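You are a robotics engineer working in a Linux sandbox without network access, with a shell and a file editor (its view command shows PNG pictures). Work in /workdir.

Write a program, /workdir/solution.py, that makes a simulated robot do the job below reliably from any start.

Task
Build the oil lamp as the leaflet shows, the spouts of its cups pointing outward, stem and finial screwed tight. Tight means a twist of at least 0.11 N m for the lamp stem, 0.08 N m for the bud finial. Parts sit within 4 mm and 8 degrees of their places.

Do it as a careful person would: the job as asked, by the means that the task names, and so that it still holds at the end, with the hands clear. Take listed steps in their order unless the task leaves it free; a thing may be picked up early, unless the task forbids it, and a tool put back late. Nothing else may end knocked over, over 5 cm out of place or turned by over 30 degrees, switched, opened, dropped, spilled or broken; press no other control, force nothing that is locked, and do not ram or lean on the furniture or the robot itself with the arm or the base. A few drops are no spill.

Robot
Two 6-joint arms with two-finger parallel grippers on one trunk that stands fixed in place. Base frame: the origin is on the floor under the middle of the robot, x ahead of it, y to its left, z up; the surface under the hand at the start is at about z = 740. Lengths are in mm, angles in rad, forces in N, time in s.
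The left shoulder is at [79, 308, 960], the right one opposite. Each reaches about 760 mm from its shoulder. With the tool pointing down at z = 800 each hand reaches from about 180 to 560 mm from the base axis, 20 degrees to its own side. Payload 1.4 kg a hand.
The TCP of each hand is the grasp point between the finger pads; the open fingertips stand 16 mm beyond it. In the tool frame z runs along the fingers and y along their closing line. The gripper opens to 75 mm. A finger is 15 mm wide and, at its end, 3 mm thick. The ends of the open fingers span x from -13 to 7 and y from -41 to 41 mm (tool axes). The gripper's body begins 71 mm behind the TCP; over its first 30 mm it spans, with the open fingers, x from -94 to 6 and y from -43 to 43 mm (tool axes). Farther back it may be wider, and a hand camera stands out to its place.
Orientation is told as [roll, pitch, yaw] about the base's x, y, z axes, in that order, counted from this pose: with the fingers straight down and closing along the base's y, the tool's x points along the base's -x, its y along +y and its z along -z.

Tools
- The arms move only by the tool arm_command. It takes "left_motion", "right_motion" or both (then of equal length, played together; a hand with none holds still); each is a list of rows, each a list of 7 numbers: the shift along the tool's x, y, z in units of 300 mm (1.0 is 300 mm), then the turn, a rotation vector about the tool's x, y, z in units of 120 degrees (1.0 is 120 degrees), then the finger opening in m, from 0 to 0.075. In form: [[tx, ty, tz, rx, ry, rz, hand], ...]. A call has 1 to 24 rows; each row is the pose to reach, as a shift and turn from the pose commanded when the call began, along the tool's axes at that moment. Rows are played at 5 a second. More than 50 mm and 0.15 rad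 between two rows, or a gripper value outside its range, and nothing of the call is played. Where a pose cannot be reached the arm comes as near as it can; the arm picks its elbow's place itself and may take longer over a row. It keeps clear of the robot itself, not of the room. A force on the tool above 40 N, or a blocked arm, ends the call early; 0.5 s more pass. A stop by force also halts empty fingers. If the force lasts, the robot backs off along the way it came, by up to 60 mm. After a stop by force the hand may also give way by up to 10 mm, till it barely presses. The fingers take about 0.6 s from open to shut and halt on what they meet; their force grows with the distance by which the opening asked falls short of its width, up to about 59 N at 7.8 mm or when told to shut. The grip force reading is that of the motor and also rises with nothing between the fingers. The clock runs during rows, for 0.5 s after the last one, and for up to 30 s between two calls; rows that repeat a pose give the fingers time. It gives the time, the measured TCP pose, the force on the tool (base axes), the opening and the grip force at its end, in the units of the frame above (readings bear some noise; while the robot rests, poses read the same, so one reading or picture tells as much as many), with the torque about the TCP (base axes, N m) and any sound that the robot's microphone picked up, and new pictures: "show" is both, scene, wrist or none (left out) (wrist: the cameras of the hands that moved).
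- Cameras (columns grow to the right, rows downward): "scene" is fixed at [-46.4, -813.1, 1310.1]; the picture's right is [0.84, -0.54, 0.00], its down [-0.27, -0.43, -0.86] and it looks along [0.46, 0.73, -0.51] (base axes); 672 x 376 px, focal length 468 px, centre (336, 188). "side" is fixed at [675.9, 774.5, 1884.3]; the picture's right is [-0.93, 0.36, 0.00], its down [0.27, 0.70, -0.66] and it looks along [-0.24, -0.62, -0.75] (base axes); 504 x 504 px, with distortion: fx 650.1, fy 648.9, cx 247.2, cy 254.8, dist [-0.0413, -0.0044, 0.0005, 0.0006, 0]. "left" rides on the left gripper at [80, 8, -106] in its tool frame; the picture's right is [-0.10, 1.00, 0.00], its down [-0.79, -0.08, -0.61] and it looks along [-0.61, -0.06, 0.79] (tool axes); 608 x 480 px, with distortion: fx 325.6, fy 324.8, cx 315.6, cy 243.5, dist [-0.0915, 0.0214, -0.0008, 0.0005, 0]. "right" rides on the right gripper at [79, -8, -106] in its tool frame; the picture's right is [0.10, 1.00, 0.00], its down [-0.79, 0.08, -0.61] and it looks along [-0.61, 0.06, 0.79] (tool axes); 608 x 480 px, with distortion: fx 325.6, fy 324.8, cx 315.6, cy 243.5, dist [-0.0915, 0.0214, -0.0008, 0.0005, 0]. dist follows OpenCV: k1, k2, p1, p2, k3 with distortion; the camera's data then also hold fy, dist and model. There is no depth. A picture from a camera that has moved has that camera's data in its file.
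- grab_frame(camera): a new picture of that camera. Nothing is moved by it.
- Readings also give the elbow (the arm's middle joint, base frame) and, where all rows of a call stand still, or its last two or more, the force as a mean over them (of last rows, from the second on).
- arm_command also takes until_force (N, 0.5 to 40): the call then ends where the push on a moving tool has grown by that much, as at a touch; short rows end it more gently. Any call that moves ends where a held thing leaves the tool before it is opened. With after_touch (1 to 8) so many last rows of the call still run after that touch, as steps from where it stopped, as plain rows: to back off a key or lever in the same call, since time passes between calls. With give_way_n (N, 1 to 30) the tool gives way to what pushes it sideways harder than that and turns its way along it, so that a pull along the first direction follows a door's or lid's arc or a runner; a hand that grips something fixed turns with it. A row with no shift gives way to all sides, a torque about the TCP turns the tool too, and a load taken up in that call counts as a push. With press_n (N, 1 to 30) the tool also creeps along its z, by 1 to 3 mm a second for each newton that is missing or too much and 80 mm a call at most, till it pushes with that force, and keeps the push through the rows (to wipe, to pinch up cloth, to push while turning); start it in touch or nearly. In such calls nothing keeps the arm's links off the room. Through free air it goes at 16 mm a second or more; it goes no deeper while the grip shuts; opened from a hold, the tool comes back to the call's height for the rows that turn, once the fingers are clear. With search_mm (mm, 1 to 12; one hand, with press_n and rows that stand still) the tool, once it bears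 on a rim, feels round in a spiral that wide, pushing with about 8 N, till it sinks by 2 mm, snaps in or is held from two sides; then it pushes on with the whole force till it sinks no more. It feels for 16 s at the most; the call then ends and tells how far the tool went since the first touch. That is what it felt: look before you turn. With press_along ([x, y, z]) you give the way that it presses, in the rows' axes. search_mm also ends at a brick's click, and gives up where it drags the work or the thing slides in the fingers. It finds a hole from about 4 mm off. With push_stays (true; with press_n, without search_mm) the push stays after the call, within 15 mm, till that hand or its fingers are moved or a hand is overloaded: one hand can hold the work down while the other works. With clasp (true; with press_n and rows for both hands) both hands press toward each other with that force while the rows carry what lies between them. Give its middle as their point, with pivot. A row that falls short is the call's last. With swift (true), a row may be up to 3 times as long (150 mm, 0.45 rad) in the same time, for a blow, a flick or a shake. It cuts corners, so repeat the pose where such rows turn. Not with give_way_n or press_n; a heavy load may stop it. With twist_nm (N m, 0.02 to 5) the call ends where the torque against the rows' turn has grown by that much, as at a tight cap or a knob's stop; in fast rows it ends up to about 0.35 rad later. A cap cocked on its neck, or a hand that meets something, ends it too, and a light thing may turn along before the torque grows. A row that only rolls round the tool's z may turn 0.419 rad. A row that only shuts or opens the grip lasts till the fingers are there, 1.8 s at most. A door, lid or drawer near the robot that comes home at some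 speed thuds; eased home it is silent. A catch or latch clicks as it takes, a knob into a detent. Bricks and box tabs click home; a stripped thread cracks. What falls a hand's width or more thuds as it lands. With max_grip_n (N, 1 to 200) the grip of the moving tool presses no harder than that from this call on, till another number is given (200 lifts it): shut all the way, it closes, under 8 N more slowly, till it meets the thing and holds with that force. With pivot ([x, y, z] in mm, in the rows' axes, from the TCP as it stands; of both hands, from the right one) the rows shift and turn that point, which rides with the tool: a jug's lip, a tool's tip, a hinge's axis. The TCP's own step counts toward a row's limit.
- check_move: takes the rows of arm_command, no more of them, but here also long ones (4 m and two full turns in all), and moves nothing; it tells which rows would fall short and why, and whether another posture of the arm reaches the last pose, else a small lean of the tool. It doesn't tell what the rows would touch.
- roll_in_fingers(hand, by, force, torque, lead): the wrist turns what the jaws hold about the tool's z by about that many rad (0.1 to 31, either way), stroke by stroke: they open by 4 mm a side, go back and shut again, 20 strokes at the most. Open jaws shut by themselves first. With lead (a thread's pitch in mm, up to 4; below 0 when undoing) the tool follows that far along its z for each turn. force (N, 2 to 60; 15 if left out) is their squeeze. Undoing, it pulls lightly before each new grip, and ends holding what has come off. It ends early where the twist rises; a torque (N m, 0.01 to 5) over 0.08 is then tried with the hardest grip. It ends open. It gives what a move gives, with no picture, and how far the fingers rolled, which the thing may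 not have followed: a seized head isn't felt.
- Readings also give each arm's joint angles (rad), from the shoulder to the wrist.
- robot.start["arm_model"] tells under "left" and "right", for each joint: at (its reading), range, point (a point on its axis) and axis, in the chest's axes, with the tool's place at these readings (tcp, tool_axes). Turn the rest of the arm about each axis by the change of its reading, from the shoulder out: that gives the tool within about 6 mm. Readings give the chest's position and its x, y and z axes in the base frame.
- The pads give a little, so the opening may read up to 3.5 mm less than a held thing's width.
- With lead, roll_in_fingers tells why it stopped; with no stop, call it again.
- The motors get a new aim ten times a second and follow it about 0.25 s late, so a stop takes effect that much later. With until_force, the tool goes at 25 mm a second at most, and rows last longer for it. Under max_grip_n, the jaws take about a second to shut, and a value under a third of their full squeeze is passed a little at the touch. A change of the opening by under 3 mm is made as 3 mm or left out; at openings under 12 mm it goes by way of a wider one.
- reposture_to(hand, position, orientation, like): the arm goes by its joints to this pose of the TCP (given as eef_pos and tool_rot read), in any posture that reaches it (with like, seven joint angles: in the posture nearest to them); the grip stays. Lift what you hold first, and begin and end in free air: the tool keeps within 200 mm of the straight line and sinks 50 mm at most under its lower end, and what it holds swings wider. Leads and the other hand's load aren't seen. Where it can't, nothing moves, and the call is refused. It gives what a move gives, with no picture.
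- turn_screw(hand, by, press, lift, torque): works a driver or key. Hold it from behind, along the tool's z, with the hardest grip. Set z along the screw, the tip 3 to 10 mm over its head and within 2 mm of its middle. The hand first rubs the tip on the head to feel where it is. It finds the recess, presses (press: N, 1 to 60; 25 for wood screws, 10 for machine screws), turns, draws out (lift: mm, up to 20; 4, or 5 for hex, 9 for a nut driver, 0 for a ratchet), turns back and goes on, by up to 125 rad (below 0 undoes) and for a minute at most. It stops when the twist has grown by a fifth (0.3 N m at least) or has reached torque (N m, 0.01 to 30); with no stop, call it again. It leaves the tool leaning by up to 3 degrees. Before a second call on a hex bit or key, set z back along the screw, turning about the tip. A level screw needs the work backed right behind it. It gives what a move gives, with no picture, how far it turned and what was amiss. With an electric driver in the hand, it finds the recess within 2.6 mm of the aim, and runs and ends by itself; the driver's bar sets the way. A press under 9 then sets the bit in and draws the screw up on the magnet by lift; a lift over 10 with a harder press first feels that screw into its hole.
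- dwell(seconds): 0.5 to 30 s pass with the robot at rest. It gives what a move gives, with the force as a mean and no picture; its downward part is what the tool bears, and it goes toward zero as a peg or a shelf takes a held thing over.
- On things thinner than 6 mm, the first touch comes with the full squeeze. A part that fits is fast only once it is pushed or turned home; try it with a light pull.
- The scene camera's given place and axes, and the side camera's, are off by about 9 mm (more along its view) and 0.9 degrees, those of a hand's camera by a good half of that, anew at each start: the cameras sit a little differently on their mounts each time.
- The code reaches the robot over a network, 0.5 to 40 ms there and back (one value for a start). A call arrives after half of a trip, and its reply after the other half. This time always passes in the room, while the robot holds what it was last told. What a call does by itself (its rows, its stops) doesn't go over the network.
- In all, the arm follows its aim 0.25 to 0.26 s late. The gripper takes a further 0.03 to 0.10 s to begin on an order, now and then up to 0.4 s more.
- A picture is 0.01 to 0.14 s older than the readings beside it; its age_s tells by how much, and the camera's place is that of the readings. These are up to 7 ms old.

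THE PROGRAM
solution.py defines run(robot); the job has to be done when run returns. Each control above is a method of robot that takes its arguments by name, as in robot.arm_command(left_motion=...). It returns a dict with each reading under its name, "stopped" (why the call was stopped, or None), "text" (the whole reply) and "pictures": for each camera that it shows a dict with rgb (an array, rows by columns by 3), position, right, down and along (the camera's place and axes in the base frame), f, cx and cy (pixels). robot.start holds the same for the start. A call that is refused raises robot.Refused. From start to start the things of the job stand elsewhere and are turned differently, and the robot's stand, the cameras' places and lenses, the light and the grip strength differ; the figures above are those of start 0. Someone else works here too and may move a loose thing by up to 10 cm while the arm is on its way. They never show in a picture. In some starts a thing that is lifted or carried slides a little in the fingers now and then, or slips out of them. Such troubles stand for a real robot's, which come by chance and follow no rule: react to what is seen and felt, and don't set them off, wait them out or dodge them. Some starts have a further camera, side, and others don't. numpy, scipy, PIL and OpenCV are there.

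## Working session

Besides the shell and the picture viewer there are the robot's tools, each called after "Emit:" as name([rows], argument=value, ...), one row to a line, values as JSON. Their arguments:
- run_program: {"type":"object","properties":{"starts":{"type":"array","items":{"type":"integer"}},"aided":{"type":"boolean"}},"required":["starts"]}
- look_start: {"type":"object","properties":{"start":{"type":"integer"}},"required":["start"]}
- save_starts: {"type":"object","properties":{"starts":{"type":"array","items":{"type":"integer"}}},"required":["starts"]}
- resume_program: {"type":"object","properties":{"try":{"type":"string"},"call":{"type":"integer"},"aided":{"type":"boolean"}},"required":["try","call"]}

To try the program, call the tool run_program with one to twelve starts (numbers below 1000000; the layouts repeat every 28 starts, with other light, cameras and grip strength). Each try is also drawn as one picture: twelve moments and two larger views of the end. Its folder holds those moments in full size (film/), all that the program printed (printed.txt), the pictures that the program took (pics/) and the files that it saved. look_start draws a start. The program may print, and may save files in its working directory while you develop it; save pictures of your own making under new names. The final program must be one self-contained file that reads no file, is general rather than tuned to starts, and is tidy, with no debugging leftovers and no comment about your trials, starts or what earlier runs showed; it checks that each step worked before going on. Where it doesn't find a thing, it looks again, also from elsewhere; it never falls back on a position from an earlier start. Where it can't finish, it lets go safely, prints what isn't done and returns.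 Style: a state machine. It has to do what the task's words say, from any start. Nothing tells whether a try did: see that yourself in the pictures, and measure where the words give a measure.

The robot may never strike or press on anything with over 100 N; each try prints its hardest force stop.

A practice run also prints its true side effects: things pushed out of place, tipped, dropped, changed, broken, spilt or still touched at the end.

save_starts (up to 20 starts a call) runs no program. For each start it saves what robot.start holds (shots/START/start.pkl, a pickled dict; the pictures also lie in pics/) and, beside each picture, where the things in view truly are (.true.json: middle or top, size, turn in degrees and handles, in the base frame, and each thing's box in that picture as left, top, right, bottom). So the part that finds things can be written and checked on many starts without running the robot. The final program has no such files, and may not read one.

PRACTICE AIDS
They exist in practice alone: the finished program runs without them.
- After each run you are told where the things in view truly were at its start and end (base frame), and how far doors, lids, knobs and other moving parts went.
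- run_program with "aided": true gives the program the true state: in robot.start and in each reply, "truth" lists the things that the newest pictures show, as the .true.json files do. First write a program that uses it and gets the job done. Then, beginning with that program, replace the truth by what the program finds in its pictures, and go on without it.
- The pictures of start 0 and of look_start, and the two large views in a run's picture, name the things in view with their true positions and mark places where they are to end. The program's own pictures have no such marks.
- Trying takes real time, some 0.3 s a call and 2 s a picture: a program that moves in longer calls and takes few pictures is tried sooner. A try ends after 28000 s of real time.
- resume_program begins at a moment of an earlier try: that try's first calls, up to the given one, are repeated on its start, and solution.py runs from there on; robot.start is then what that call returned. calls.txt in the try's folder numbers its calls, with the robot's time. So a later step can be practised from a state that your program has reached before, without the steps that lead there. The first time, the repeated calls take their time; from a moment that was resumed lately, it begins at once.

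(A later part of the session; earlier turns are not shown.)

```bash
cd /workdir; cat src/40_hand* src/50_bench*
```

```text
# ---------------------------------------------------------------------------------------------
# One arm: kinematics, calibration and moves
# ---------------------------------------------------------------------------------------------

OPEN = 75.0
FINE = np.array([np.inf, np.inf, np.inf, 0.0013, 0.0015, 0.008])


class Kinematics:
    """Forward and closed-form inverse kinematics of the six moving joints."""

    def __init__(self, model, chest):
        moving = np.flatnonzero(np.diff(model["range"])[:, 0] > 0)
        self.at, self.range = np.array(model["at"])[moving], np.array(model["range"])[moving]
        self.points, self.axes = np.array(model["point"])[moving] + chest, unit(np.array(model["axis"])[moving])
        self.home = frame(Rotation.from_matrix(np.transpose(model["tool_axes"])).as_matrix(), model["tcp"] + chest)
        along = np.linalg.lstsq(np.c_[self.axes[4], -self.axes[5]], self.points[5] - self.points[4], rcond=None)[0]
        wrist = self.points[4] + along[0] * self.axes[4]
        self.wrist = apply(inv(self.home), wrist)
        self.offset = norm((self.points[1] - self.points[0])[:2])
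        self.links = norm(np.diff(np.r_[self.points[1:4], [wrist]], axis=0))
        at_home = self.angles(self.home)[0]
        self.sense = np.sign(np.diag(wrap(self.angles(self.forward(self.at + 0.02 * np.eye(6)))[0] - at_home)))
        self.zero = self.at - self.sense * at_home

    def chain(self, joints):
        """How each link has moved from home."""
        moves = [np.eye(4)]
        for point, axis, angle in zip(self.points, self.axes, np.moveaxis(joints - self.at, -1, 0)):
            moves.append(moves[-1] @ turn(np.multiply.outer(angle, axis), point))
        return moves[1:]

    def forward(self, joints):
        return self.chain(joints)[-1] @ self.home

    def jacobian(self, joints):
        """Small step of the tool, in its own frame, for each joint's turn."""
        return step_of(inv(self.forward(joints)) @ self.forward(joints + 1e-5 * np.eye(6))).T / 1e-5

    def weight(self, joints):
        """Rough torque of gravity on each joint, in N m."""
        moves = self.chain(joints)
        middles = [self.points[0], self.points[1:3].mean(0), self.points[2:4].mean(0), self.points[4], self.points[5],
                   apply(self.home, [-40, 0, -95])]
        masses = [0, 1.5, 1.0, 0.45, 0.4, 0.7]
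        return np.stack([sum(np.cross(apply(moves[k], middles[k]) - apply(moves[j], self.points[j]),
                                      -9.81e-3 * masses[k] * Z) * (moves[j][..., :3, :3] @ self.axes[j])
                             for k in range(j, 6)).sum(-1) for j in range(6)], -1)

    def angles(self, tool):
        upper, fore, short = self.links
        wrist = apply(tool, self.wrist) - [*self.points[0, :2], self.points[1, 2]]
        azimuth = heading(wrist)
        out, side = toward(azimuth), toward(azimuth + np.pi / 2)
        pitch = np.arctan2(tool[..., 2, 2], (tool[..., :3, 2] * out).sum(-1))
        far = norm(wrist[..., :2]) - self.offset - short * np.cos(pitch)
        high = wrist[..., 2] - short * np.sin(pitch)
        span = np.hypot(far, high)
        elbow = np.arccos(np.clip((span ** 2 - upper ** 2 - fore ** 2) / (2 * upper * fore), -1, 1))
        shoulder = np.arctan2(high, far) + np.arctan2(fore * np.sin(elbow), upper + fore * np.cos(elbow))
        top = np.multiply.outer(np.cos(pitch), Z) - np.sin(pitch)[..., None] * out
        roll = np.arctan2((top * tool[..., :3, 1]).sum(-1), -(top * tool[..., :3, 0]).sum(-1))
        swing = np.arcsin(np.clip((tool[..., :3, 2] * side).sum(-1), -1, 1))
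        return np.stack([azimuth, shoulder, elbow, wrap(shoulder - elbow - pitch), swing, roll], -1), upper + fore - span

    def inverse(self, tool):
        """Joints for a tool pose, and how far they stay from their limits (below 0: out of reach)."""
        angles, slack = self.angles(tool)
        joints = self.zero + self.sense * angles
        room = np.minimum(joints - self.range[:, 0], self.range[:, 1] - joints).min(-1)
        return joints, np.minimum(room, slack / 100)


class Interrupted(Exception):
    """A step did not go as planned."""


class OutOfReach(Interrupted):
    """An arm could not get to a pose."""


class Hand:
    """An arm with its gripper and camera. Poses are true ones, as far as the calibration knows."""

    def __init__(self, robot, name):
        self.robot, self.name, self.reply = robot, name, robot.start
        self.kinematics = Kinematics(robot.start["arm_model"][name], np.array(robot.start["chest position"]))
        self.shoulder = self.kinematics.points[0] * [1, 1, 0]
        self.given_mount = inv(self.read_pose()) @ View(robot.start["pictures"][name]).given
        self.errors = np.zeros(16)
        self.lags = np.array([[-7, -21, -13, -10, -8, -9], [6, 14, 7, 8, 8, 9]]) / 1000
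        self.taps = np.full((2, 6), 0.019)
        self.aim = self.joints
        self.synced = False
        self.asked = OPEN
        self.part = self.held = self.width = self.match = None

    # Calibration: joint zeros (6), the camera's seat (6) and the sag of joints 2 to 5 (4).

    def deviation(self, joints, errors=None):
        errors = self.errors if errors is None else errors
        return errors[:6] + np.r_[0, errors[12:], 0] * self.kinematics.weight(joints)

    def mount(self, errors=None):
        return self.given_mount @ nudge((self.errors if errors is None else errors)[6:12])

    def tool_at(self, joints, errors=None):
        return self.kinematics.forward(joints + self.deviation(joints, errors))

    def joints_for(self, tool):
        joints, room = self.kinematics.inverse(tool)
        joints = joints - self.deviation(joints)
        limits = self.kinematics.range
        return joints, np.minimum(room, np.minimum(joints - limits[:, 0], limits[:, 1] - joints).min(-1))

    def strain(self, tools):
        """Cost of tool poses near the joints' limits or the robot's stand; infinite beyond them."""
        room = self.joints_for(tools)[1]
        balls = apply(tools, [[0, 0, 0], [-20, 0, -45], [-44, 0, -90], [-44, 0, -166], [-44, 0, -230], [87, 0, -116]])
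        over = balls[..., [0, 2]] - [174, 880]
        stand = norm(np.maximum(over, 0)) + np.minimum(over.max(-1), 0)
        shoulder = np.hypot(norm((balls - self.shoulder)[..., :2]), np.maximum(balls[..., 2] - 993, 0)) - 70
        gap = (np.minimum(stand, shoulder) - [7, 35, 50, 24, 5, -8]).min(-1)
        cost = np.maximum(1 - room / 0.25, 0) ** 2 + 2 * np.maximum(1 - gap / 35, 0) ** 2
        return np.where((room > 0.03) & (gap > 0), cost, np.inf)

    # Readings

    def reading(self, what):
        return self.reply[f"{self.name}_{what}"]

    def read_pose(self):
        return frame(Rotation.from_euler("xyz", self.reading("tool_rot")).as_matrix(), self.reading("eef_pos")) @ DOWN

    @property
    def joints(self):
        return self.kinematics.inverse(self.read_pose())[0]

    @property
    def tool(self):
        return self.tool_at(self.joints)

    def look(self):
        return self.view_of(self.robot.grab_frame(camera=self.name)["pictures"][self.name])

    def view_of(self, picture):
        view = View(picture)
        view.joints = self.kinematics.inverse(view.given @ inv(self.given_mount))[0]
        view.hand, view.opening, view.last_row = self, self.reading("opening"), 345
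        self.locate(view)
        return view

    def locate(self, view):
        view.tool = self.tool_at(view.joints)
        view.pose = view.tool @ self.mount()
        view.blockers = [(finger_shape(view.opening), view.tool)]

    # Moves

    def command(self, steps, **options):
        """Plays small steps (n x 6) from the commanded pose."""
        rows = np.c_[steps / np.repeat([300, 120 * DEG], 3), np.full(len(steps), self.asked / 1000)]
        self.reply = self.robot.arm_command(**{self.name + "_motion": rows.tolist()}, **options)
        short = [key for key in self.reply if "out of reach" in key]
        if self.reply["stopped"] or short:
            self.aim, self.synced = self.joints, False
            return Interrupted(self.reply["stopped"]) if self.reply["stopped"] else OutOfReach(short[0])

    def sync(self):
        """Makes the commanded pose known again; needs free air."""
        if not self.synced:
            pose = self.read_pose()
            self.aim = self.joints
            self.reply = self.robot.reposture_to(
                hand=self.name, position=pose[:3, 3].tolist(),
                orientation=Rotation.from_matrix((pose @ DOWN)[:3, :3]).as_euler("xyz").tolist(),
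                like=list(self.reading("joint angles")))
            self.synced = True

    def play(self, aims, hold=1, **options):
        """Leads the motors through these joint angles."""
        aims = np.r_[aims, np.tile(aims[-1], (hold, 1))]
        for first in range(0, len(aims), 24):
            part = aims[first:first + 24]
            steps = step_of(inv(self.kinematics.forward(self.aim)) @ self.kinematics.forward(part))
            trouble = self.command(steps, **options)
            if trouble:
                raise trouble
            self.aim = part[-1]

    def follow(self, path, pace=40.0, hold=1, **options):
        """Runs along joint angles, with the aim ahead of each joint by what its friction takes."""
        path = np.r_[[self.joints], path]
        lead, aims = self.aim - path[0], [self.aim]
        for before, after in zip(path, path[1:]):
            lead = np.clip(lead + 4 * (after - before), *self.lags)
            goal = np.clip(after + lead, *(self.kinematics.range + [0.01, -0.01]).T)
            between = np.linspace(aims[-1], goal, 9)
            poses = self.kinematics.forward(between)
            steps = step_of(inv(poses[:-1]) @ poses[1:])
            count = 8 * max(norm(steps[:, :3]).max() / pace, norm(steps[:, 3:]).max() / 0.14)
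            aims += list(np.linspace(aims[-1], goal, int(count) + 2)[1:])
        self.play(np.array(aims[1:]), hold, **options)
        with open("moves.pkl", "ab") as f: __import__("pickle").dump((self.name, path, np.array(aims), self.joints, hold, self.part and self.part.kind.name), f)  #DEV
        return lead

    def line(self, tool, pace=15.0, hold=1, touching=False):
        """Moves the tool straight to a pose; in free air it learns how far the joints lag."""
        start, before = self.tool, self.joints
        step = step_of(inv(start) @ tool)
        count = int(max(norm(step[:3]) / pace, norm(step[3:]) / 0.12)) + 1
        joints, room = self.joints_for(start @ nudge(np.linspace(0, 1, count + 1)[1:, None] * step))
        if room.min() < -0.005:
            raise OutOfReach("out of reach")
        lead = self.follow(joints, 45.0, hold)
        if not touching:
            learnt = (self.lags == lead) & (abs(self.joints - before) > 0.008)
            self.lags += 0.4 * learnt * np.clip(self.aim - self.joints - lead, -0.008, 0.008)

    def creep(self, step):
        """Turns the sticky wrist joints by a small step, with short taps whose strength it learns."""
        rest, goal = self.joints, self.joints + step
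        for _ in range(9):
            before = self.joints
            off = (goal - before).clip(-0.05, 0.05) * (abs(goal - before) > FINE)
            if not off.any():
                break
            aim, way = np.r_[rest[:3], before[3:]] + off, ((off > 0).astype(int), range(6))
            self.play(np.array([aim + np.sign(off) * (self.taps[way] + abs(off).clip(max=0.008)), aim]), 0)
            share = np.divide(self.joints - before, off, out=np.ones(6), where=off != 0)
            self.taps[way] = np.clip(self.taps[way] + 0.0015 * (share < 0.3) - 0.002 * (share > 1.7), 0.01, 0.035)
            note("    tap", None, [], off[3:] * 1000, (self.joints - before)[3:] * 1000, self.taps[way][3:] * 1000)  #DEV

    def relax(self):
        """Stops pushing."""
        self.play((self.joints + self.lags.mean(0))[None])

    def grip(self, opening, **options):
        self.asked = float(np.clip(opening, 0, OPEN))
        self.command(np.zeros((2, 6)), **options)
        return self.reading("opening")


def calibrate(hands, sightings, fingers, places):
    """Fits the hands' errors and the base's places (x, y, turn) to what the cameras saw.

    A sighting is (hand, place's index, joints, base in the camera's frame, whitening matrix);
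    fingers holds (hand, tool in the camera's frame, whitening matrix).
    """
    spread = np.r_[np.array([0.7, 1, 1, 1.2, 1, 3]) * DEG, 5, 5, 7, [0.5 * DEG] * 3, np.array([0.05, 0.1, 0.3, 0.3]) * DEG]
    seen = [[np.array(column) for column in zip(*(s[1:] for s in sightings if s[0] is hand))] for hand in hands]

    def misfit(values):
        errors, spots = values[:16 * len(hands)].reshape(-1, 16) * spread, values[16 * len(hands):].reshape(-1, 3)
        bases = standing(spots)
        parts = [values[:16 * len(hands)], (spots - np.reshape(places, (-1, 3))).ravel() * 0.01]
        for hand, error, data in zip(hands, errors, seen):
            parts += [white @ step_of(inv(local) @ inv(hand.mount(error))) for who, local, white in fingers if who is hand]
            if data:
                index, joints, local, white = data
                off = step_of(inv(local) @ inv(hand.tool_at(joints, error) @ hand.mount(error)) @ bases[index])
                off = (white @ off[..., None])[..., 0]
                parts.append((off / (1 + (norm(off)[:, None] / 5) ** 2) ** 0.25).ravel())
        return np.concatenate(parts)

    start = np.r_[np.ravel([hand.errors / spread for hand in hands]), np.ravel(places)]
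    values = least_squares(misfit, start, x_scale="jac", max_nfev=8).x
    for hand, errors in zip(hands, values[:16 * len(hands)].reshape(-1, 16)):
        hand.errors = errors * spread
    return list(values[16 * len(hands):].reshape(-1, 3))


def whitening(information, slack):
    """Matrix that scales a fit's error to unit size, allowing for slack (modes) besides the picture's noise."""
    covariance = np.linalg.inv(information + 1e-6 * np.eye(6)) * 4 + slack @ slack.T
    return np.linalg.cholesky(np.linalg.inv(covariance)).T



# ---------------------------------------------------------------------------------------------
# What stands where, and how a hand keeps clear of it
# ---------------------------------------------------------------------------------------------

BOARD_HALF = np.array([160.0, 370.0])
LEAFLET_WIDTH, LEAFLET_LEAN = 430.0, 24 * DEG
RACK = Shape([block(-13, 13, 101, 0, 36)], brass=False), shift(0, 250, 0)
RACK_SEATS = [shift(-1, 166 + 42 * k, 36) @ turn(2 * DEG * Y) for k in range(5)]


class Part:
    """A part with its pose: in the base frame while it is loose, in the lamp's once it has a seat."""

    def __init__(self, kind, pose, merit=0.0):
        self.kind, self.pose, self.merit = kind, pose, merit
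        self.seat, self.tight = None, False

    @property
    def middle(self):
        return apply(self.pose, self.kind.shape.centre)


class Bench:
    """The board with its rack, the leaflet, the lamp and the loose parts."""

    def __init__(self):
        self.board = self.lamp = self.leaflet = self.site = None
        self.fitted, self.loose = [], []

    def turned(self, angle):
        """The bench as it would be with the lamp turned."""
        other = copy.copy(self)
        other.lamp = Part(BASES, self.lamp.pose @ spin(angle))
        return other

    def on_board(self, points, margin=0):
        return (abs(apply(inv(self.board), points)[..., :2]) < BOARD_HALF - margin).all(-1)

    def floor(self, points):
        return BOARD if self.board is None else np.where(self.on_board(points, -2), BOARD, TABLE)

    def pose_of(self, part):
        return self.lamp.pose @ part.pose if part in self.fitted else part.pose

    def fitted_of(self, kind):
        return {part.seat: part for part in self.fitted if part.kind is kind}

    def free_seats(self, kind):
        return [seat for seat in range(kind.count) if seat not in self.fitted_of(kind)]

    def bearer(self, kind, seat):
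        """The arm that bears a cup's seat."""
        return self.fitted_of(ARMS).get(seat) if kind is CUPS else None

    def seat_pose(self, kind, seat):
        arm = self.bearer(kind, seat)
        return self.lamp.pose @ (arm.pose @ ON_PEG if arm else kind.seats[seat])

    def lamp_body(self, *without):
        return [(BASE, np.eye(4))] + [(part.kind.shape, part.pose) for part in self.fitted if part not in without]

    def lamp_shapes(self, *without):
        shown = self.lamp and self.lamp not in without
        return [(shape, self.lamp.pose @ pose) for shape, pose in self.lamp_body(*without)] if shown else []

    def furniture(self):
        rack = [] if self.board is None else [(RACK[0], self.board @ RACK[1])]
        return rack + [self.leaflet] * bool(self.leaflet)

    def shapes(self, *without):
        return self.furniture() + self.lamp_shapes(*without) + [
            (part.kind.shape, part.pose) for part in self.loose if part not in without]

    def reserved(self):
        """Shapes that fill the lamp's way to its site, and the room that it will take there."""
        way = np.linspace(self.site, self.lamp.pose[:3, 3], int(norm(self.site - self.lamp.pose[:3, 3]) / 35) + 1, endpoint=False)
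        return [(CROWN, shift(self.site))] + [(BASE, shift(spot)) for spot in way]

    def obstacles(self, *without, later=False):
        shapes = self.shapes(*without) + (self.reserved() if later else [])
        return Obstacles(np.concatenate([np.zeros((1, 3)), *(apply(pose, shape.skin) for shape, pose in shapes)]), self.floor)


class Obstacles:
    def __init__(self, points, floor):
        self.tree, self.floor = cKDTree(points), floor

    def clearance(self, poses, balls, enough=25):
        """Least gap between balls that ride with each pose and anything else."""
        centres = apply(poses.reshape(-1, 4, 4), balls[:, :3])
        gaps = centres[..., 2] - self.floor(centres)
        for group in (balls[:, 3] < 12, balls[:, 3] >= 12):
            if group.any():
                near = self.tree.query(centres[:, group], distance_upper_bound=balls[group, 3].max() + enough)[0]
                gaps[:, group] = np.minimum(gaps[:, group], near)
        return np.minimum((gaps - balls[:, 3]).min(1), enough).reshape(poses.shape[:-2])


def hand_balls(hand):
    """Balls that fill a hand and the part that it holds."""
    balls = gripper_balls(hand.reading("opening") if hand.part else max(hand.asked, hand.reading("opening")))
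    if hand.part:
        load = hand.part.kind.balls
        balls = np.r_[balls, np.c_[apply(hand.held, load[:, :3]), load[:, 3]]]
    return balls


def effort(hand, tools, openings, obstacles, lift=30):
    """Cost of working at these tool poses, which are reached from behind and left upward."""
    shape = tools.shape[:-2]
    tools, openings = tools.reshape(-1, 4, 4), np.broadcast_to(np.minimum(openings, OPEN), shape).ravel()
    slant = abs(tools[:, 2, 1])
    costs = np.where((slant < 0.45) & (tools[:, 2, 2] < -0.5), (slant / 0.2) ** 2, np.inf)
    for poses, weight in ((tools, 1), (tools @ shift(0, 0, -40), 0.3), (shift(0, 0, lift) @ tools, 0.3)):
        left = np.isfinite(costs)
        if left.any():
            costs[left] += weight * hand.strain(poses[left])
    for opening in np.unique(openings):
        balls = gripper_balls(opening)
        tips, fingers, body = balls[:, 2] >= -10, (balls[:, 2] < -10) & (balls[:, 2] > -70), balls[:, 2] <= -70
        for poses, group, least, wanted in ((tools, tips, -3, 3), (tools, fingers, -2, 10), (tools, body, 3, 22),
                                            (tools @ shift(0, 0, -36), slice(None), -1, 10),
                                            (shift(0, 0, 34) @ tools, slice(None), -1, 10)):
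            left = np.isfinite(costs) & (openings == opening)
            if left.any():
                gaps = obstacles.clearance(poses[left], balls[group], wanted)
                costs[left] += np.where(gaps > least, 2 * (1 - gaps / wanted) ** 2, np.inf)
    return costs.reshape(shape)


def waypoints(hand, pose, scattered):
    """Tool poses near a pose: raised and drawn in, and so many scattered at random."""
    inward = unit((hand.shoulder - pose[:3, 3]) * [1, 1, 0])
    plain = [up * Z + back * inward for up in (0, 25, 55, 100, 150, 210) for back in (0, 50, 110, 180, -60)][1:]
    steps = (RNG.normal(size=(scattered, 6)) + [0, 0, 0.7, 0, 0, 0]) * np.geomspace(15, 130, scattered)[:, None]
    return np.r_[shift(np.array(plain)) @ pose, shift(steps[:, :3]) @ pose @ turn(0.003 * steps[:, 3:])]


def route(hand, goal, obstacles):
    """Joint angles that lead to a tool pose round the obstacles, and the pace that suits their clearance."""
    balls = hand_balls(hand)
    ends = np.array([hand.tool, goal])
    at_ends = obstacles.clearance(ends, balls)

    def clear(tools):
        away = norm(apply(tools, balls[::12, :3])[:, None] - apply(ends, balls[::12, :3])).max(-1)
        wanted = np.minimum(margin, (at_ends - 2 + margin / 88 * away).min(1))
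        return (np.isfinite(hand.strain(tools)) | (away.min(1) < 25)) & (obstacles.clearance(tools, balls) >= wanted)

    for margin, scattered, pace in ((22, 0, 40), (12, 40, 22), (5, 80, 10)):
        vias = np.concatenate([waypoints(hand, end, scattered) for end in ends])
        nodes = hand.joints_for(np.r_[ends, vias[np.isfinite(hand.strain(vias)) & clear(vias)]])[0]
        lengths = norm((nodes[:, None] - nodes) * [400, 400, 300, 150, 100, 30]) + 30
        free = functools.cache(lambda a, b: clear(hand.tool_at(np.linspace(nodes[a], nodes[b], int(lengths[a, b] / 12) + 1))).all())
        for _ in range(500):
            onward, path = dijkstra(lengths, indices=1, return_predecessors=True)[1], [0]
            while onward[path[-1]] >= 0:
                path.append(onward[path[-1]])
            blocked = next((leg for leg in zip(path, path[1:]) if not free(*leg)), None)
            if not blocked:
                break
            lengths[blocked] = lengths[blocked[::-1]] = np.inf
        if path[-1] == 1 and not blocked:
            if margin < 22: note("route", None, [], margin, len(path), _)  #DEV
            return nodes[np.repeat(path, 2)[2:-1]], pace
    __import__("pickle").dump((hand.name, hand.errors, ends, balls, obstacles.tree.data), open("noway.pkl", "wb"))  #DEV
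    raise OutOfReach("no free way for the arm")
```

```bash
cd /workdir; cat src/55_looking*
```

```text
# ---------------------------------------------------------------------------------------------
# Finding things
# ---------------------------------------------------------------------------------------------

SEEN = 0.4
CLOSE = 310.0
DIRECTIONS = spin(ROLLS[::2])


def upright_freedom(pose, middle, shifts, turns):
    """Likely small steps of a body along and round the base's axes."""
    return freedom(shifts, turns, shift(middle) @ frame(pose[:3, :3].T))


def turned_best(view, shape, pose, others):
    """The turn of a nearly round shape about its own axis that agrees best with the picture."""
    poses = pose @ spin(ROLLS)
    contours = [Contour(view, shape, each, others) for each in poses]
    return poses[np.argmax([(agreement(*c.edges(4), 0, 1.3) - 0.3).sum() if len(c) else -np.inf for c in contours])]


def find_board(views, lamp):
    """Pose of the board, from the felt that the views show round the lamp."""
    felt = np.concatenate([view.ground_of(blob, BOARD) for view in views for blob in blobs(view.materials.felt, 3000)])
    felt = thinned(felt[norm(felt - lamp) < 520], 4)
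    turns = spin(heading(lamp) + np.arange(-45, 45, 0.25) * DEG)
    widths = np.diff(np.percentile(turns[:, :3, 0] @ felt[::5].T, [0.5, 99.5], axis=1), axis=0)[0]
    axes = turns[widths.argmin()]
    low, high = np.percentile(apply(inv(axes), felt)[:, :2], [0.3, 99.7], axis=0)
    free = np.maximum(BOARD_HALF - (high - low) / 2 - 8, 0)
    middle = np.clip(apply(inv(axes), lamp)[:2], (low + high) / 2 - free, (low + high) / 2 + free)
    return axes @ shift(*middle, BOARD)


def find_leaflet(views, board):
    """The leaflet as (shape, pose): a sheet that leans back from the line where its paper meets the table."""
    paper = []
    for view in views:
        for blob in blobs(view.materials.white, 500):
            points = apply(inv(board), view.ground_of(blob, TABLE))
            points = thinned(points[(abs(points[:, :2] - [290, 0]) < [170, 450]).all(1)], 8)
            paper += [points] * (len(points) > 60)
    if not paper:
        return None
    paper = thinned(np.concatenate(paper), 4)
    turns = spin(np.arange(-40, 41) * DEG)
    depths = turns[:, :3, 0] @ paper.T
    fronts = np.percentile(depths, 0.4, axis=1)
    best = (depths < fronts[:, None] + 20).sum(1).argmax()
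    along = (paper @ turns[best, :3, 1])[depths[best] < fronts[best] + 20]
    low, high = np.percentile(along, [1, 99])
    half = max(high - low, 2 * LEAFLET_WIDTH - (high - low) - 30) / 2 + 8
    edge = np.linspace([0, -half, 0], [0, half, 0], 12)
    sheet = loft([np.r_[edge[::-1], edge + 2 * X] + z * Z for z in np.linspace(0, 360, 10)])
    return (Shape([sheet], brass=False),
            board @ turns[best] @ shift(fronts[best] - 2, (low + high) / 2, TABLE - BOARD) @ turn(LEAFLET_LEAN * Y))


class Looking:
    """Both hands at the bench. One works at a time, while the other waits at its side."""

    def __init__(self, robot):
        self.hands = [Hand(robot, "left"), Hand(robot, "right")]
        self.bench = Bench()
        self.away = set()
        self.views, self.sightings, self.fingers, self.places = [], [], [], []

    def travel(self, hand, tool, hold=1):
        for other in self.hands:
            if other is not hand:
                self.park(other)
        self.away.discard(hand)
        hand.sync()
        hand.follow(*route(hand, tool, self.bench.obstacles()), hold=hold)
        self.check_grip(hand)

    def park(self, hand):
        if hand not in self.away:
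            side = np.sign(hand.shoulder[1])
            hand.sync()
            pose = shift(hand.shoulder + [130, 215 * side, 1000]) @ spin(side * 55 * DEG) @ DOWN
            hand.follow(*route(hand, pose, self.bench.obstacles()), hold=0)
            self.away.add(hand)

    def check_grip(self, hand):
        if hand.part and hand.reading("opening") < 0.5 * hand.width:
            raise Interrupted(f"the {hand.part.kind.name} has slipped out of the fingers")

    def look_from(self, hand, tool):
        """A view from this tool pose, or from as near to it as the arm gets."""
        hand.asked = 0 if hand.part else OPEN
        with contextlib.suppress(OutOfReach):
            self.travel(hand, tool)
        view = hand.look()
        view.blockers += [(hand.part.kind.shape, view.tool @ hand.held)] if hand.part else []
        return view

    def outlooks(self, hand, targets, ranges, yaws, pitches, lowest=875):
        """Tool poses in free air from which the camera sees one of the targets."""
        targets = np.reshape(targets, (-1, 1, 1, 1, 3))
        azimuth = heading(targets - hand.shoulder)
        turns = turn(-toward(azimuth + np.pi / 2) * np.reshape(pitches, (-1, 1)) * DEG) @ spin(
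            azimuth + np.reshape(yaws, (-1, 1)) * DEG) @ DOWN
        camera = turns @ hand.mount()
        ray = unit(camera[..., :3, 2] - 0.3 * camera[..., :3, 1])
        tools = (shift(targets - camera[..., :3, 3] - ray * np.reshape(ranges, (-1, 1, 1, 1))) @ turns).reshape(-1, 4, 4)
        tools = tools[(tools[:, 2, 3] > lowest) & (hand.strain(tools) < 1.5)]
        return tools[self.bench.obstacles().clearance(tools, (hand_balls(hand) if hand.part else gripper_balls(OPEN))[::2], 40) > 35]

    # The lamp, which also serves to calibrate the arms

    def spot_lamp(self, view):
        """Best match of the lamp anywhere in a view."""
        body, materials = self.bench.lamp_body(), view.materials
        points = np.concatenate([apply(pose, shape.skin) for shape, pose in body])
        uneven = any(len(self.bench.fitted_of(kind)) % 5 for kind in (ARMS, CUPS))
        turns = np.arange(0, 360 if uneven else 72, 9 if self.bench.fitted else 24) * DEG
        best = Fit(None, 0, None, 0)
        for blob in blobs(materials.metal, 1500)[:3]:
            if materials.felt[grown(blob, 6) & ~grown(blob, 3)].mean() > 0.35:
                middle = view.ground_of(blob, BOARD + 30).mean(0)
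                poses = standing(np.c_[np.tile(middle[:2], (len(turns), 1)), turns])
                evidence = np.where(blob, 1, -0.7 * ~(materials.metal | materials.hidden)).astype(np.float32)
                for _ in range(2):
                    poses, merits = overlay(view, points, 4, poses, evidence, blob)
                for pose in poses[np.argsort(-merits)[:3]]:
                    found = fit(view, body, pose, freedom([5, 5, 7], [0.035, 0.035, 0.12], shift(0, 0, 40)), searches=3)
                    if found.count > 120 and found.score > best.score:
                        best = found
        return best

    def see_lamp(self, view, doubt=2.0, turns=(0,)):
        """Corrects the lamp's pose, where it is about doubt mm off and has turned by about one of these degrees."""
        lamp, hand = self.bench.lamp, view.hand
        others = [(hand.part.kind.shape, view.tool @ hand.held)] if hand.part else []
        modes = freedom([doubt, doubt, 1], [0.004, 0.004, 0.012 * doubt], shift(0, 0, 70))
        found = max((fit(view, self.bench.lamp_body(), standing(place_of(lamp.pose) + angle * DEG * Z), modes, others,
                         1 + (doubt > 2)) for angle in turns), key=lambda each: each.score)
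        self.lamp_score = found.score  #DEV
        if doubt > 3 or found.score < SEEN: note("lamp", view, [(shape, found.pose @ M) for shape, M in self.bench.lamp_body()], found.score, found.count, step_of(inv(lamp.pose) @ found.pose))  #DEV
        if found.score < SEEN and doubt < 4:
            return self.see_lamp(view, 5, turns)
        if found.score < SEEN - 0.1:
            raise Interrupted("the lamp is not where it was")
        lamp.pose = found.pose

    def see_fingers(self, view):
        """Measures the camera's seat by the fingers, which stand still in its pictures."""
        hand = view.hand
        if not hand.part and sum(who is hand for who, _, _ in self.fingers) < 3:
            (shape, tool), view.blockers = view.blockers[0], []
            found = fit(view, shape, tool, freedom([5, 5, 7], 0.6 * DEG, hand.mount()), searches=2)
            note("fingers", None, [], hand.name, found.score, step_of(inv(hand.given_mount) @ inv(found.pose) @ view.pose))  #DEV
            if found.score > 0.55:
                self.fingers.append((hand, inv(view.pose) @ found.pose, whitening(found.information, freedom(0.3, 0.2 * DEG))))
                self.places = calibrate(self.hands, self.sightings, self.fingers, self.places)
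            hand.locate(view)

    def overlook(self, hand, target, ranges=(330, 380, 430)):
        """A view of a place from well above it."""
        tools = self.outlooks(hand, target, ranges, (-60, -30, 0, 30, 60), (0, 12, 24, 36), 930)
        if not len(tools):
            raise Interrupted("no place to look from")
        return self.look_from(hand, tools[np.argmin(hand.strain(tools) + lean_of(tools @ DOWN))])

    def find_lamp(self, hand=None):
        """Looks from ever wider round the front of the robot till the lamp shows; gives the hand that saw it."""
        spots = [(450, -60), (450, 60), (400, -330), (400, 330), (600, -200), (600, 200), (250, -560), (250, 560)]
        for x, y in ([self.bench.lamp.pose[:2, 3]] if self.bench.lamp else []) + spots:
            view = self.overlook(hand or self.hands[int(y < 0)], (x, y, BOARD))
            self.see_fingers(view)
            self.views.append(view)
            found = self.spot_lamp(view)
            note("lamp?", view, [(shape, found.pose @ M) for shape, M in self.bench.lamp_body() if found.pose is not None], found.score, found.count)  #DEV
            if found.score > 0.45:
                self.bench.lamp = Part(BASES, standing(place_of(found.pose)))
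                return view.hand
        raise Interrupted("the lamp's base is nowhere to be seen")

    def sight_base(self, hand, view, sure):
        """Adds a view of the base to the calibration."""
        lamp = self.bench.lamp
        found = fit(view, BASE, lamp.pose, freedom(3.5, 0.015, shift(0, 0, 50)), searches=2)
        if not sure or found.score < 0.45:
            found = max(found, self.spot_lamp(view), key=lambda each: each.score)
        note("base", view, [(BASE, found.pose)], hand.name, found.score, found.count, step_of(inv(lamp.pose) @ found.pose))  #DEV
        if found.score > 0.45 and found.count > 120:
            twist = heading((inv(lamp.pose) @ found.pose)[:3, 0])
            unturn = spin(wrap(twist, SLOTS[1]) - twist)
            pose, axes = found.pose @ unturn, np.kron(np.eye(2), unturn[:3, :3])
            if norm(pose[:2, 3] - lamp.pose[:2, 3]) > (15 if sure else 50):
                self.places.append(place_of(pose))
            white = whitening(axes.T @ found.information @ axes, freedom(0.5, 0.15 * DEG, inv(pose) @ view.tool))
            self.sightings.append((hand, len(self.places) - 1, view.joints, inv(view.pose) @ pose, white))
            self.places = calibrate(self.hands, self.sightings, self.fingers, self.places)
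            lamp.pose = standing(self.places[-1])

    def calibrate_hand(self, hand, count):
        """Looks at the base in postures that differ as much as they can."""
        tried = [sighting[2] for sighting in self.sightings if sighting[0] is hand]
        for _ in range(count + 4):
            seen = sum(sighting[0] is hand for sighting in self.sightings)
            if seen >= count:
                break
            tools = self.outlooks(hand, apply(self.bench.lamp.pose, 45 * Z), (200, 240, 290, 350, 430, 520),
                                  np.arange(-100, 101, 20), (-12, 0, 12, 24, 36), 905)
            if not len(tools):
                break
            joints = hand.joints_for(tools)[0]
            novelty = norm((joints[:, None] - (tried or [hand.joints + 9])) * [1.5, 1, 1, 1, 1, 0.5]).min(1)
            distance = norm((tools @ hand.mount())[:, :3, 3] - self.bench.lamp.middle)
            merit = np.minimum(novelty, 1.2) - distance / 330 - 0.1 * norm(joints - hand.joints) - 0.2 * hand.strain(tools)
            view = self.look_from(hand, tools[merit.argmax()])
            tried.append(view.joints)
            self.see_fingers(view)
            self.sight_base(hand, view, seen >= 3)
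            self.views.append(view)
        note("errors", None, [], hand.name, hand.errors[:6].tolist() and (hand.errors[:6] / DEG).round(2).tolist(), hand.errors[6:12], (hand.errors[12:] / DEG), self.places[-1] / [1, 1, DEG])  #DEV

    # The board and the loose parts

    def map_furniture(self):
        for view in self.views:
            view.hand.locate(view)
        self.bench.board = find_board(self.views, standing(self.places[0])[:3, 3])
        self.bench.leaflet = find_leaflet(self.views, self.bench.board)

    def missing(self, kind):
        known = self.bench.fitted + self.bench.loose + [hand.part for hand in self.hands if hand.part]
        return kind.count - sum(part.kind is kind for part in known)

    def judge(self, view, kind, guess, others, doubt=3.0, tilt=0.03):
        """Fits a part; its merit tells how well its edges and its metal show."""
        modes = upright_freedom(guess, kind.shape.centre, [doubt, doubt, 3], [tilt, tilt, max(tilt, 0.12)])
        found = fit(view, kind.shape, guess, modes, others, 2)
        if kind is CUPS and found.score > SEEN - 0.1:
            found = fit(view, CUP, turned_best(view, CUP, found.pose, others), modes / 3, others, 0)
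        points = apply(found.pose, kind.shape.skin)
        shown = view.sample(~view.materials.hidden, points).mean()
        metal = view.sample(view.materials.metal, points).mean() / max(shown, 0.7)
        return Part(kind, found.pose, found.score * min(metal / 0.7, 1) * (found.count > 25))

    def recognise(self, view, blob, unknown, others, any_way):
        """The part that explains a blob best; any_way also tries turns in which it could not rest on its own."""
        materials, guesses = view.materials, []
        evidence = np.where(blob, 1, np.where(materials.felt, -1, -0.5) * ~unknown).astype(np.float32)
        spot = np.median(view.ground_of(blob, BOARD + 12, 1), 0)
        spot[2] = self.bench.floor(spot)
        for kind in LEAFLET_ORDER:
            if self.bench.free_seats(kind):
                turns = (spin(ROLLS[::1 + (kind is CUPS)])[:, None] @ np.r_[kind.rests, kind.falls]).reshape(-1, 4, 4)
                if any_way and self.missing(kind) > 0:
                    turns = np.r_[turns, frame(Rotation.random(1200 if kind is ARMS else 250, 1).as_matrix())]
                elif not any_way:
                    turns = turns[lean_of(turns) < 130 * DEG]
                if kind.round:
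                    turns = turns[np.unique(np.round(8 * turns[:, :3, 2]), axis=0, return_index=True)[1]]
                poses, merits = overlay(view, kind.shape.fine_skin, 2, kind.resting(turns, spot), evidence, blob)
                merits *= np.where(lean_of(poses) > 130 * DEG, 0.9, 1)
                guesses += [(merits[k], kind, poses[k]) for k in np.argsort(-merits)[:12 if any_way else 3]]
        guesses.sort(key=lambda guess: -guess[0])
        best, most = None, -np.inf
        for cover, kind, pose in guesses[:20 if any_way else 7]:
            if cover > 0.6 * guesses[0][0] and norm(apply(pose, kind.shape.centre) - spot) < 90:
                level = (self.bench.floor(apply(pose, kind.shape.skin)) == spot[2]).all()
                for tilt in (0.03,) if level and not any_way else (0.03, 0.2):
                    part = self.judge(view, kind, pose, others, tilt=tilt)
                    mask = view.silhouette([(kind.shape, part.pose)])
                    merit = part.merit + 0.5 * (evidence * mask).sum() / blob.sum() - 0.1 * tilt
                    points = apply(part.pose, kind.shape.skin)
                    afloat = abs((points[:, 2] - self.bench.floor(points)).min())
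                    merit -= 0.12 * (lean_of(part.pose) > 130 * DEG) + 0.012 * max(afloat - 3, 0)
                    if merit > most:
                        best, most = part, merit
        return best

    def enlist(self, part):
        """Adds a loose part to the known ones; of too many of a kind the least sure is dropped."""
        loose = self.bench.loose
        loose.append(part)
        if self.missing(part.kind) < 0:
            loose.remove(min((other for other in loose if other.kind is part.kind), key=lambda other: other.merit))

    def scan(self, view, any_way=False):
        """Brings the loose parts up to date with a view; gives the masks of what it hides and of unexplained metal."""
        bench, materials, eye = self.bench, view.materials, view.pose[:3, 3]
        hidden = materials.hidden | grown(view.silhouette(bench.lamp_shapes() + bench.furniture()), 4)
        for part in list(bench.loose):
            points = apply(part.pose, part.kind.shape.skin)
            shown = view.sample(~hidden, points).mean()
            if shown > 0.5 and view.sample(grown(materials.metal, 3) & ~hidden, points).mean() < 0.35 * shown:
                note("gone", view, [(part.kind.shape, part.pose)], part.kind.name, part.middle)  #DEV
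                bench.loose.remove(part)
        for seat in bench.board @ RACK_SEATS if self.missing(ARMS) > 0 else []:
            middle = apply(seat, ARM.centre)
            if norm(middle - eye) < CLOSE + 40 and all(norm(part.middle - middle) > 18 for part in bench.loose):
                part = self.judge(view, ARMS, seat, bench.shapes(), 4)
                note("rack", view, [(ARM, part.pose)], part.merit, step_of(inv(seat) @ part.pose))  #DEV
                if part.merit > SEEN:
                    self.enlist(part)
        rest = grown(grown(materials.metal & ~hidden, -1), 1)
        for blob in blobs(rest, 60):
            for _ in range(3):
                known = grown(view.silhouette([(part.kind.shape, part.pose) for part in bench.loose]), 4)
                rest &= ~known
                piece = (blobs(blob & rest, 60) or [None])[0]
                if piece is None:
                    break
                spot = view.ground_of(piece, BOARD + 12, 1).mean(0)
                area = piece.sum() * (apply(inv(view.pose), spot)[2] / view.focal[0]) ** 2
                beside = any(norm(part.middle - spot) < part.kind.shape.radius + 4 for part in bench.loose)
                if area < (260 if beside else 110) or not self.in_region(spot):
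                    rest &= ~piece
                    continue
                cut = np.pad(materials.hidden[2:-2, 2:-2], 2, constant_values=True)[grown(piece, 3) & ~piece].mean()
                if norm(spot - eye) > CLOSE or cut > 0.15:
                    break
                part = self.recognise(view, piece, hidden | known, bench.shapes(), any_way)
                if part: note("part", view, [(part.kind.shape, part.pose)], part.kind.name, part.merit, part.middle, lean_of(part.pose) / DEG, heading(part.pose[:3, 0]) / DEG, area)  #DEV
                if not part or part.merit < SEEN:
                    break
                self.enlist(part)
        return hidden, rest

    def in_region(self, points):
        local = apply(inv(self.bench.board), points)
        return (abs(local[..., :2] - [50, 0]) < [240, 480]).all(-1)

    def explore(self, near=None, looks=24):
        """Looks over the bench, first round a given place, till all parts are known."""
        cells = apply(self.bench.board, np.mgrid[-175:286:15, -470:471:15, 12:13].reshape(3, -1).T)
        doubts = np.ones(len(cells)) if near is None else 0.05 + 20 * np.exp(-(norm((cells - near)[:, :2]) / 90) ** 2)
        tries, metal = np.zeros(len(cells)), np.zeros(len(cells), bool)
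        targets = apply(self.bench.board, np.mgrid[-130:231:90, -420:421:105, 12:13].reshape(3, -1).T)
        choices = [(hand, tool) for hand in self.hands
                   for tool in self.outlooks(hand, targets, (215, 260, 330), (-70, -25, 25, 70), (-8, 8, 24))]
        sides = np.array([self.hands.index(hand) for hand, _ in choices])
        seen = apply(inv(np.array([tool @ hand.mount() for hand, tool in choices])), cells).astype(np.float32)
        across, down, distances = abs(seen[..., 0] / seen[..., 2]), seen[..., 1] / seen[..., 2], norm(seen)
        shows = (seen[..., 2] > 0) & (down > -0.66) & (across < 0.8) & ((down < -0.25) | (down < 0.2) & (across < 0.2))
        lamp = cKDTree(np.concatenate([apply(pose, shape.skin) for shape, pose in self.bench.lamp_shapes()])[::3])
        behind = np.flatnonzero(norm((cells - self.bench.lamp.middle)[:, :2]) < 190)
        eyes = np.array([(tool @ hand.mount())[:3, 3] for hand, tool in choices])[:, None]
        for part in (0.15, 0.25, 0.35):
            shows[:, behind] &= lamp.query(cells[behind] + part * (eyes - cells[behind]), distance_upper_bound=16)[0] > 16
        for _ in range(looks):
            if not any(self.missing(kind) > 0 for kind in LEAFLET_ORDER):
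                break
            sharp = np.clip((CLOSE - 15 - distances) / 50, 0, 1.5)
            gains = (shows * np.where(metal, sharp, 0.4 * (distances < 450) + 0.4 * sharp)) @ doubts
            gains *= np.where([hand in self.away for hand in self.hands], 0.4, 1)[sides]
            best = gains.argmax()
            if gains[best] < 0.3:
                break
            view = self.look_from(*choices[best])
            if near is None:
                self.views.append(view)
                self.map_furniture()
            hidden, rest = self.scan(view, (tries[shows[best] & metal] >= 2).any())
            shown = view.sample(~hidden, cells) & (distances[best] < 450)
            found = view.sample(grown(rest, 5), cells)
            tries += shows[best]
            metal = found | metal & ~shown
            doubts = np.where(found, 40 * 0.4 ** tries, np.where(shown, 0, np.where(shows[best], 0.3, 1) * doubts))
            shows[best] = False
            note("explored", view, self.bench.shapes(), choices[best][0].name, gains[best], doubts.sum(), metal.sum(), [self.missing(kind) for kind in LEAFLET_ORDER])  #DEV
```

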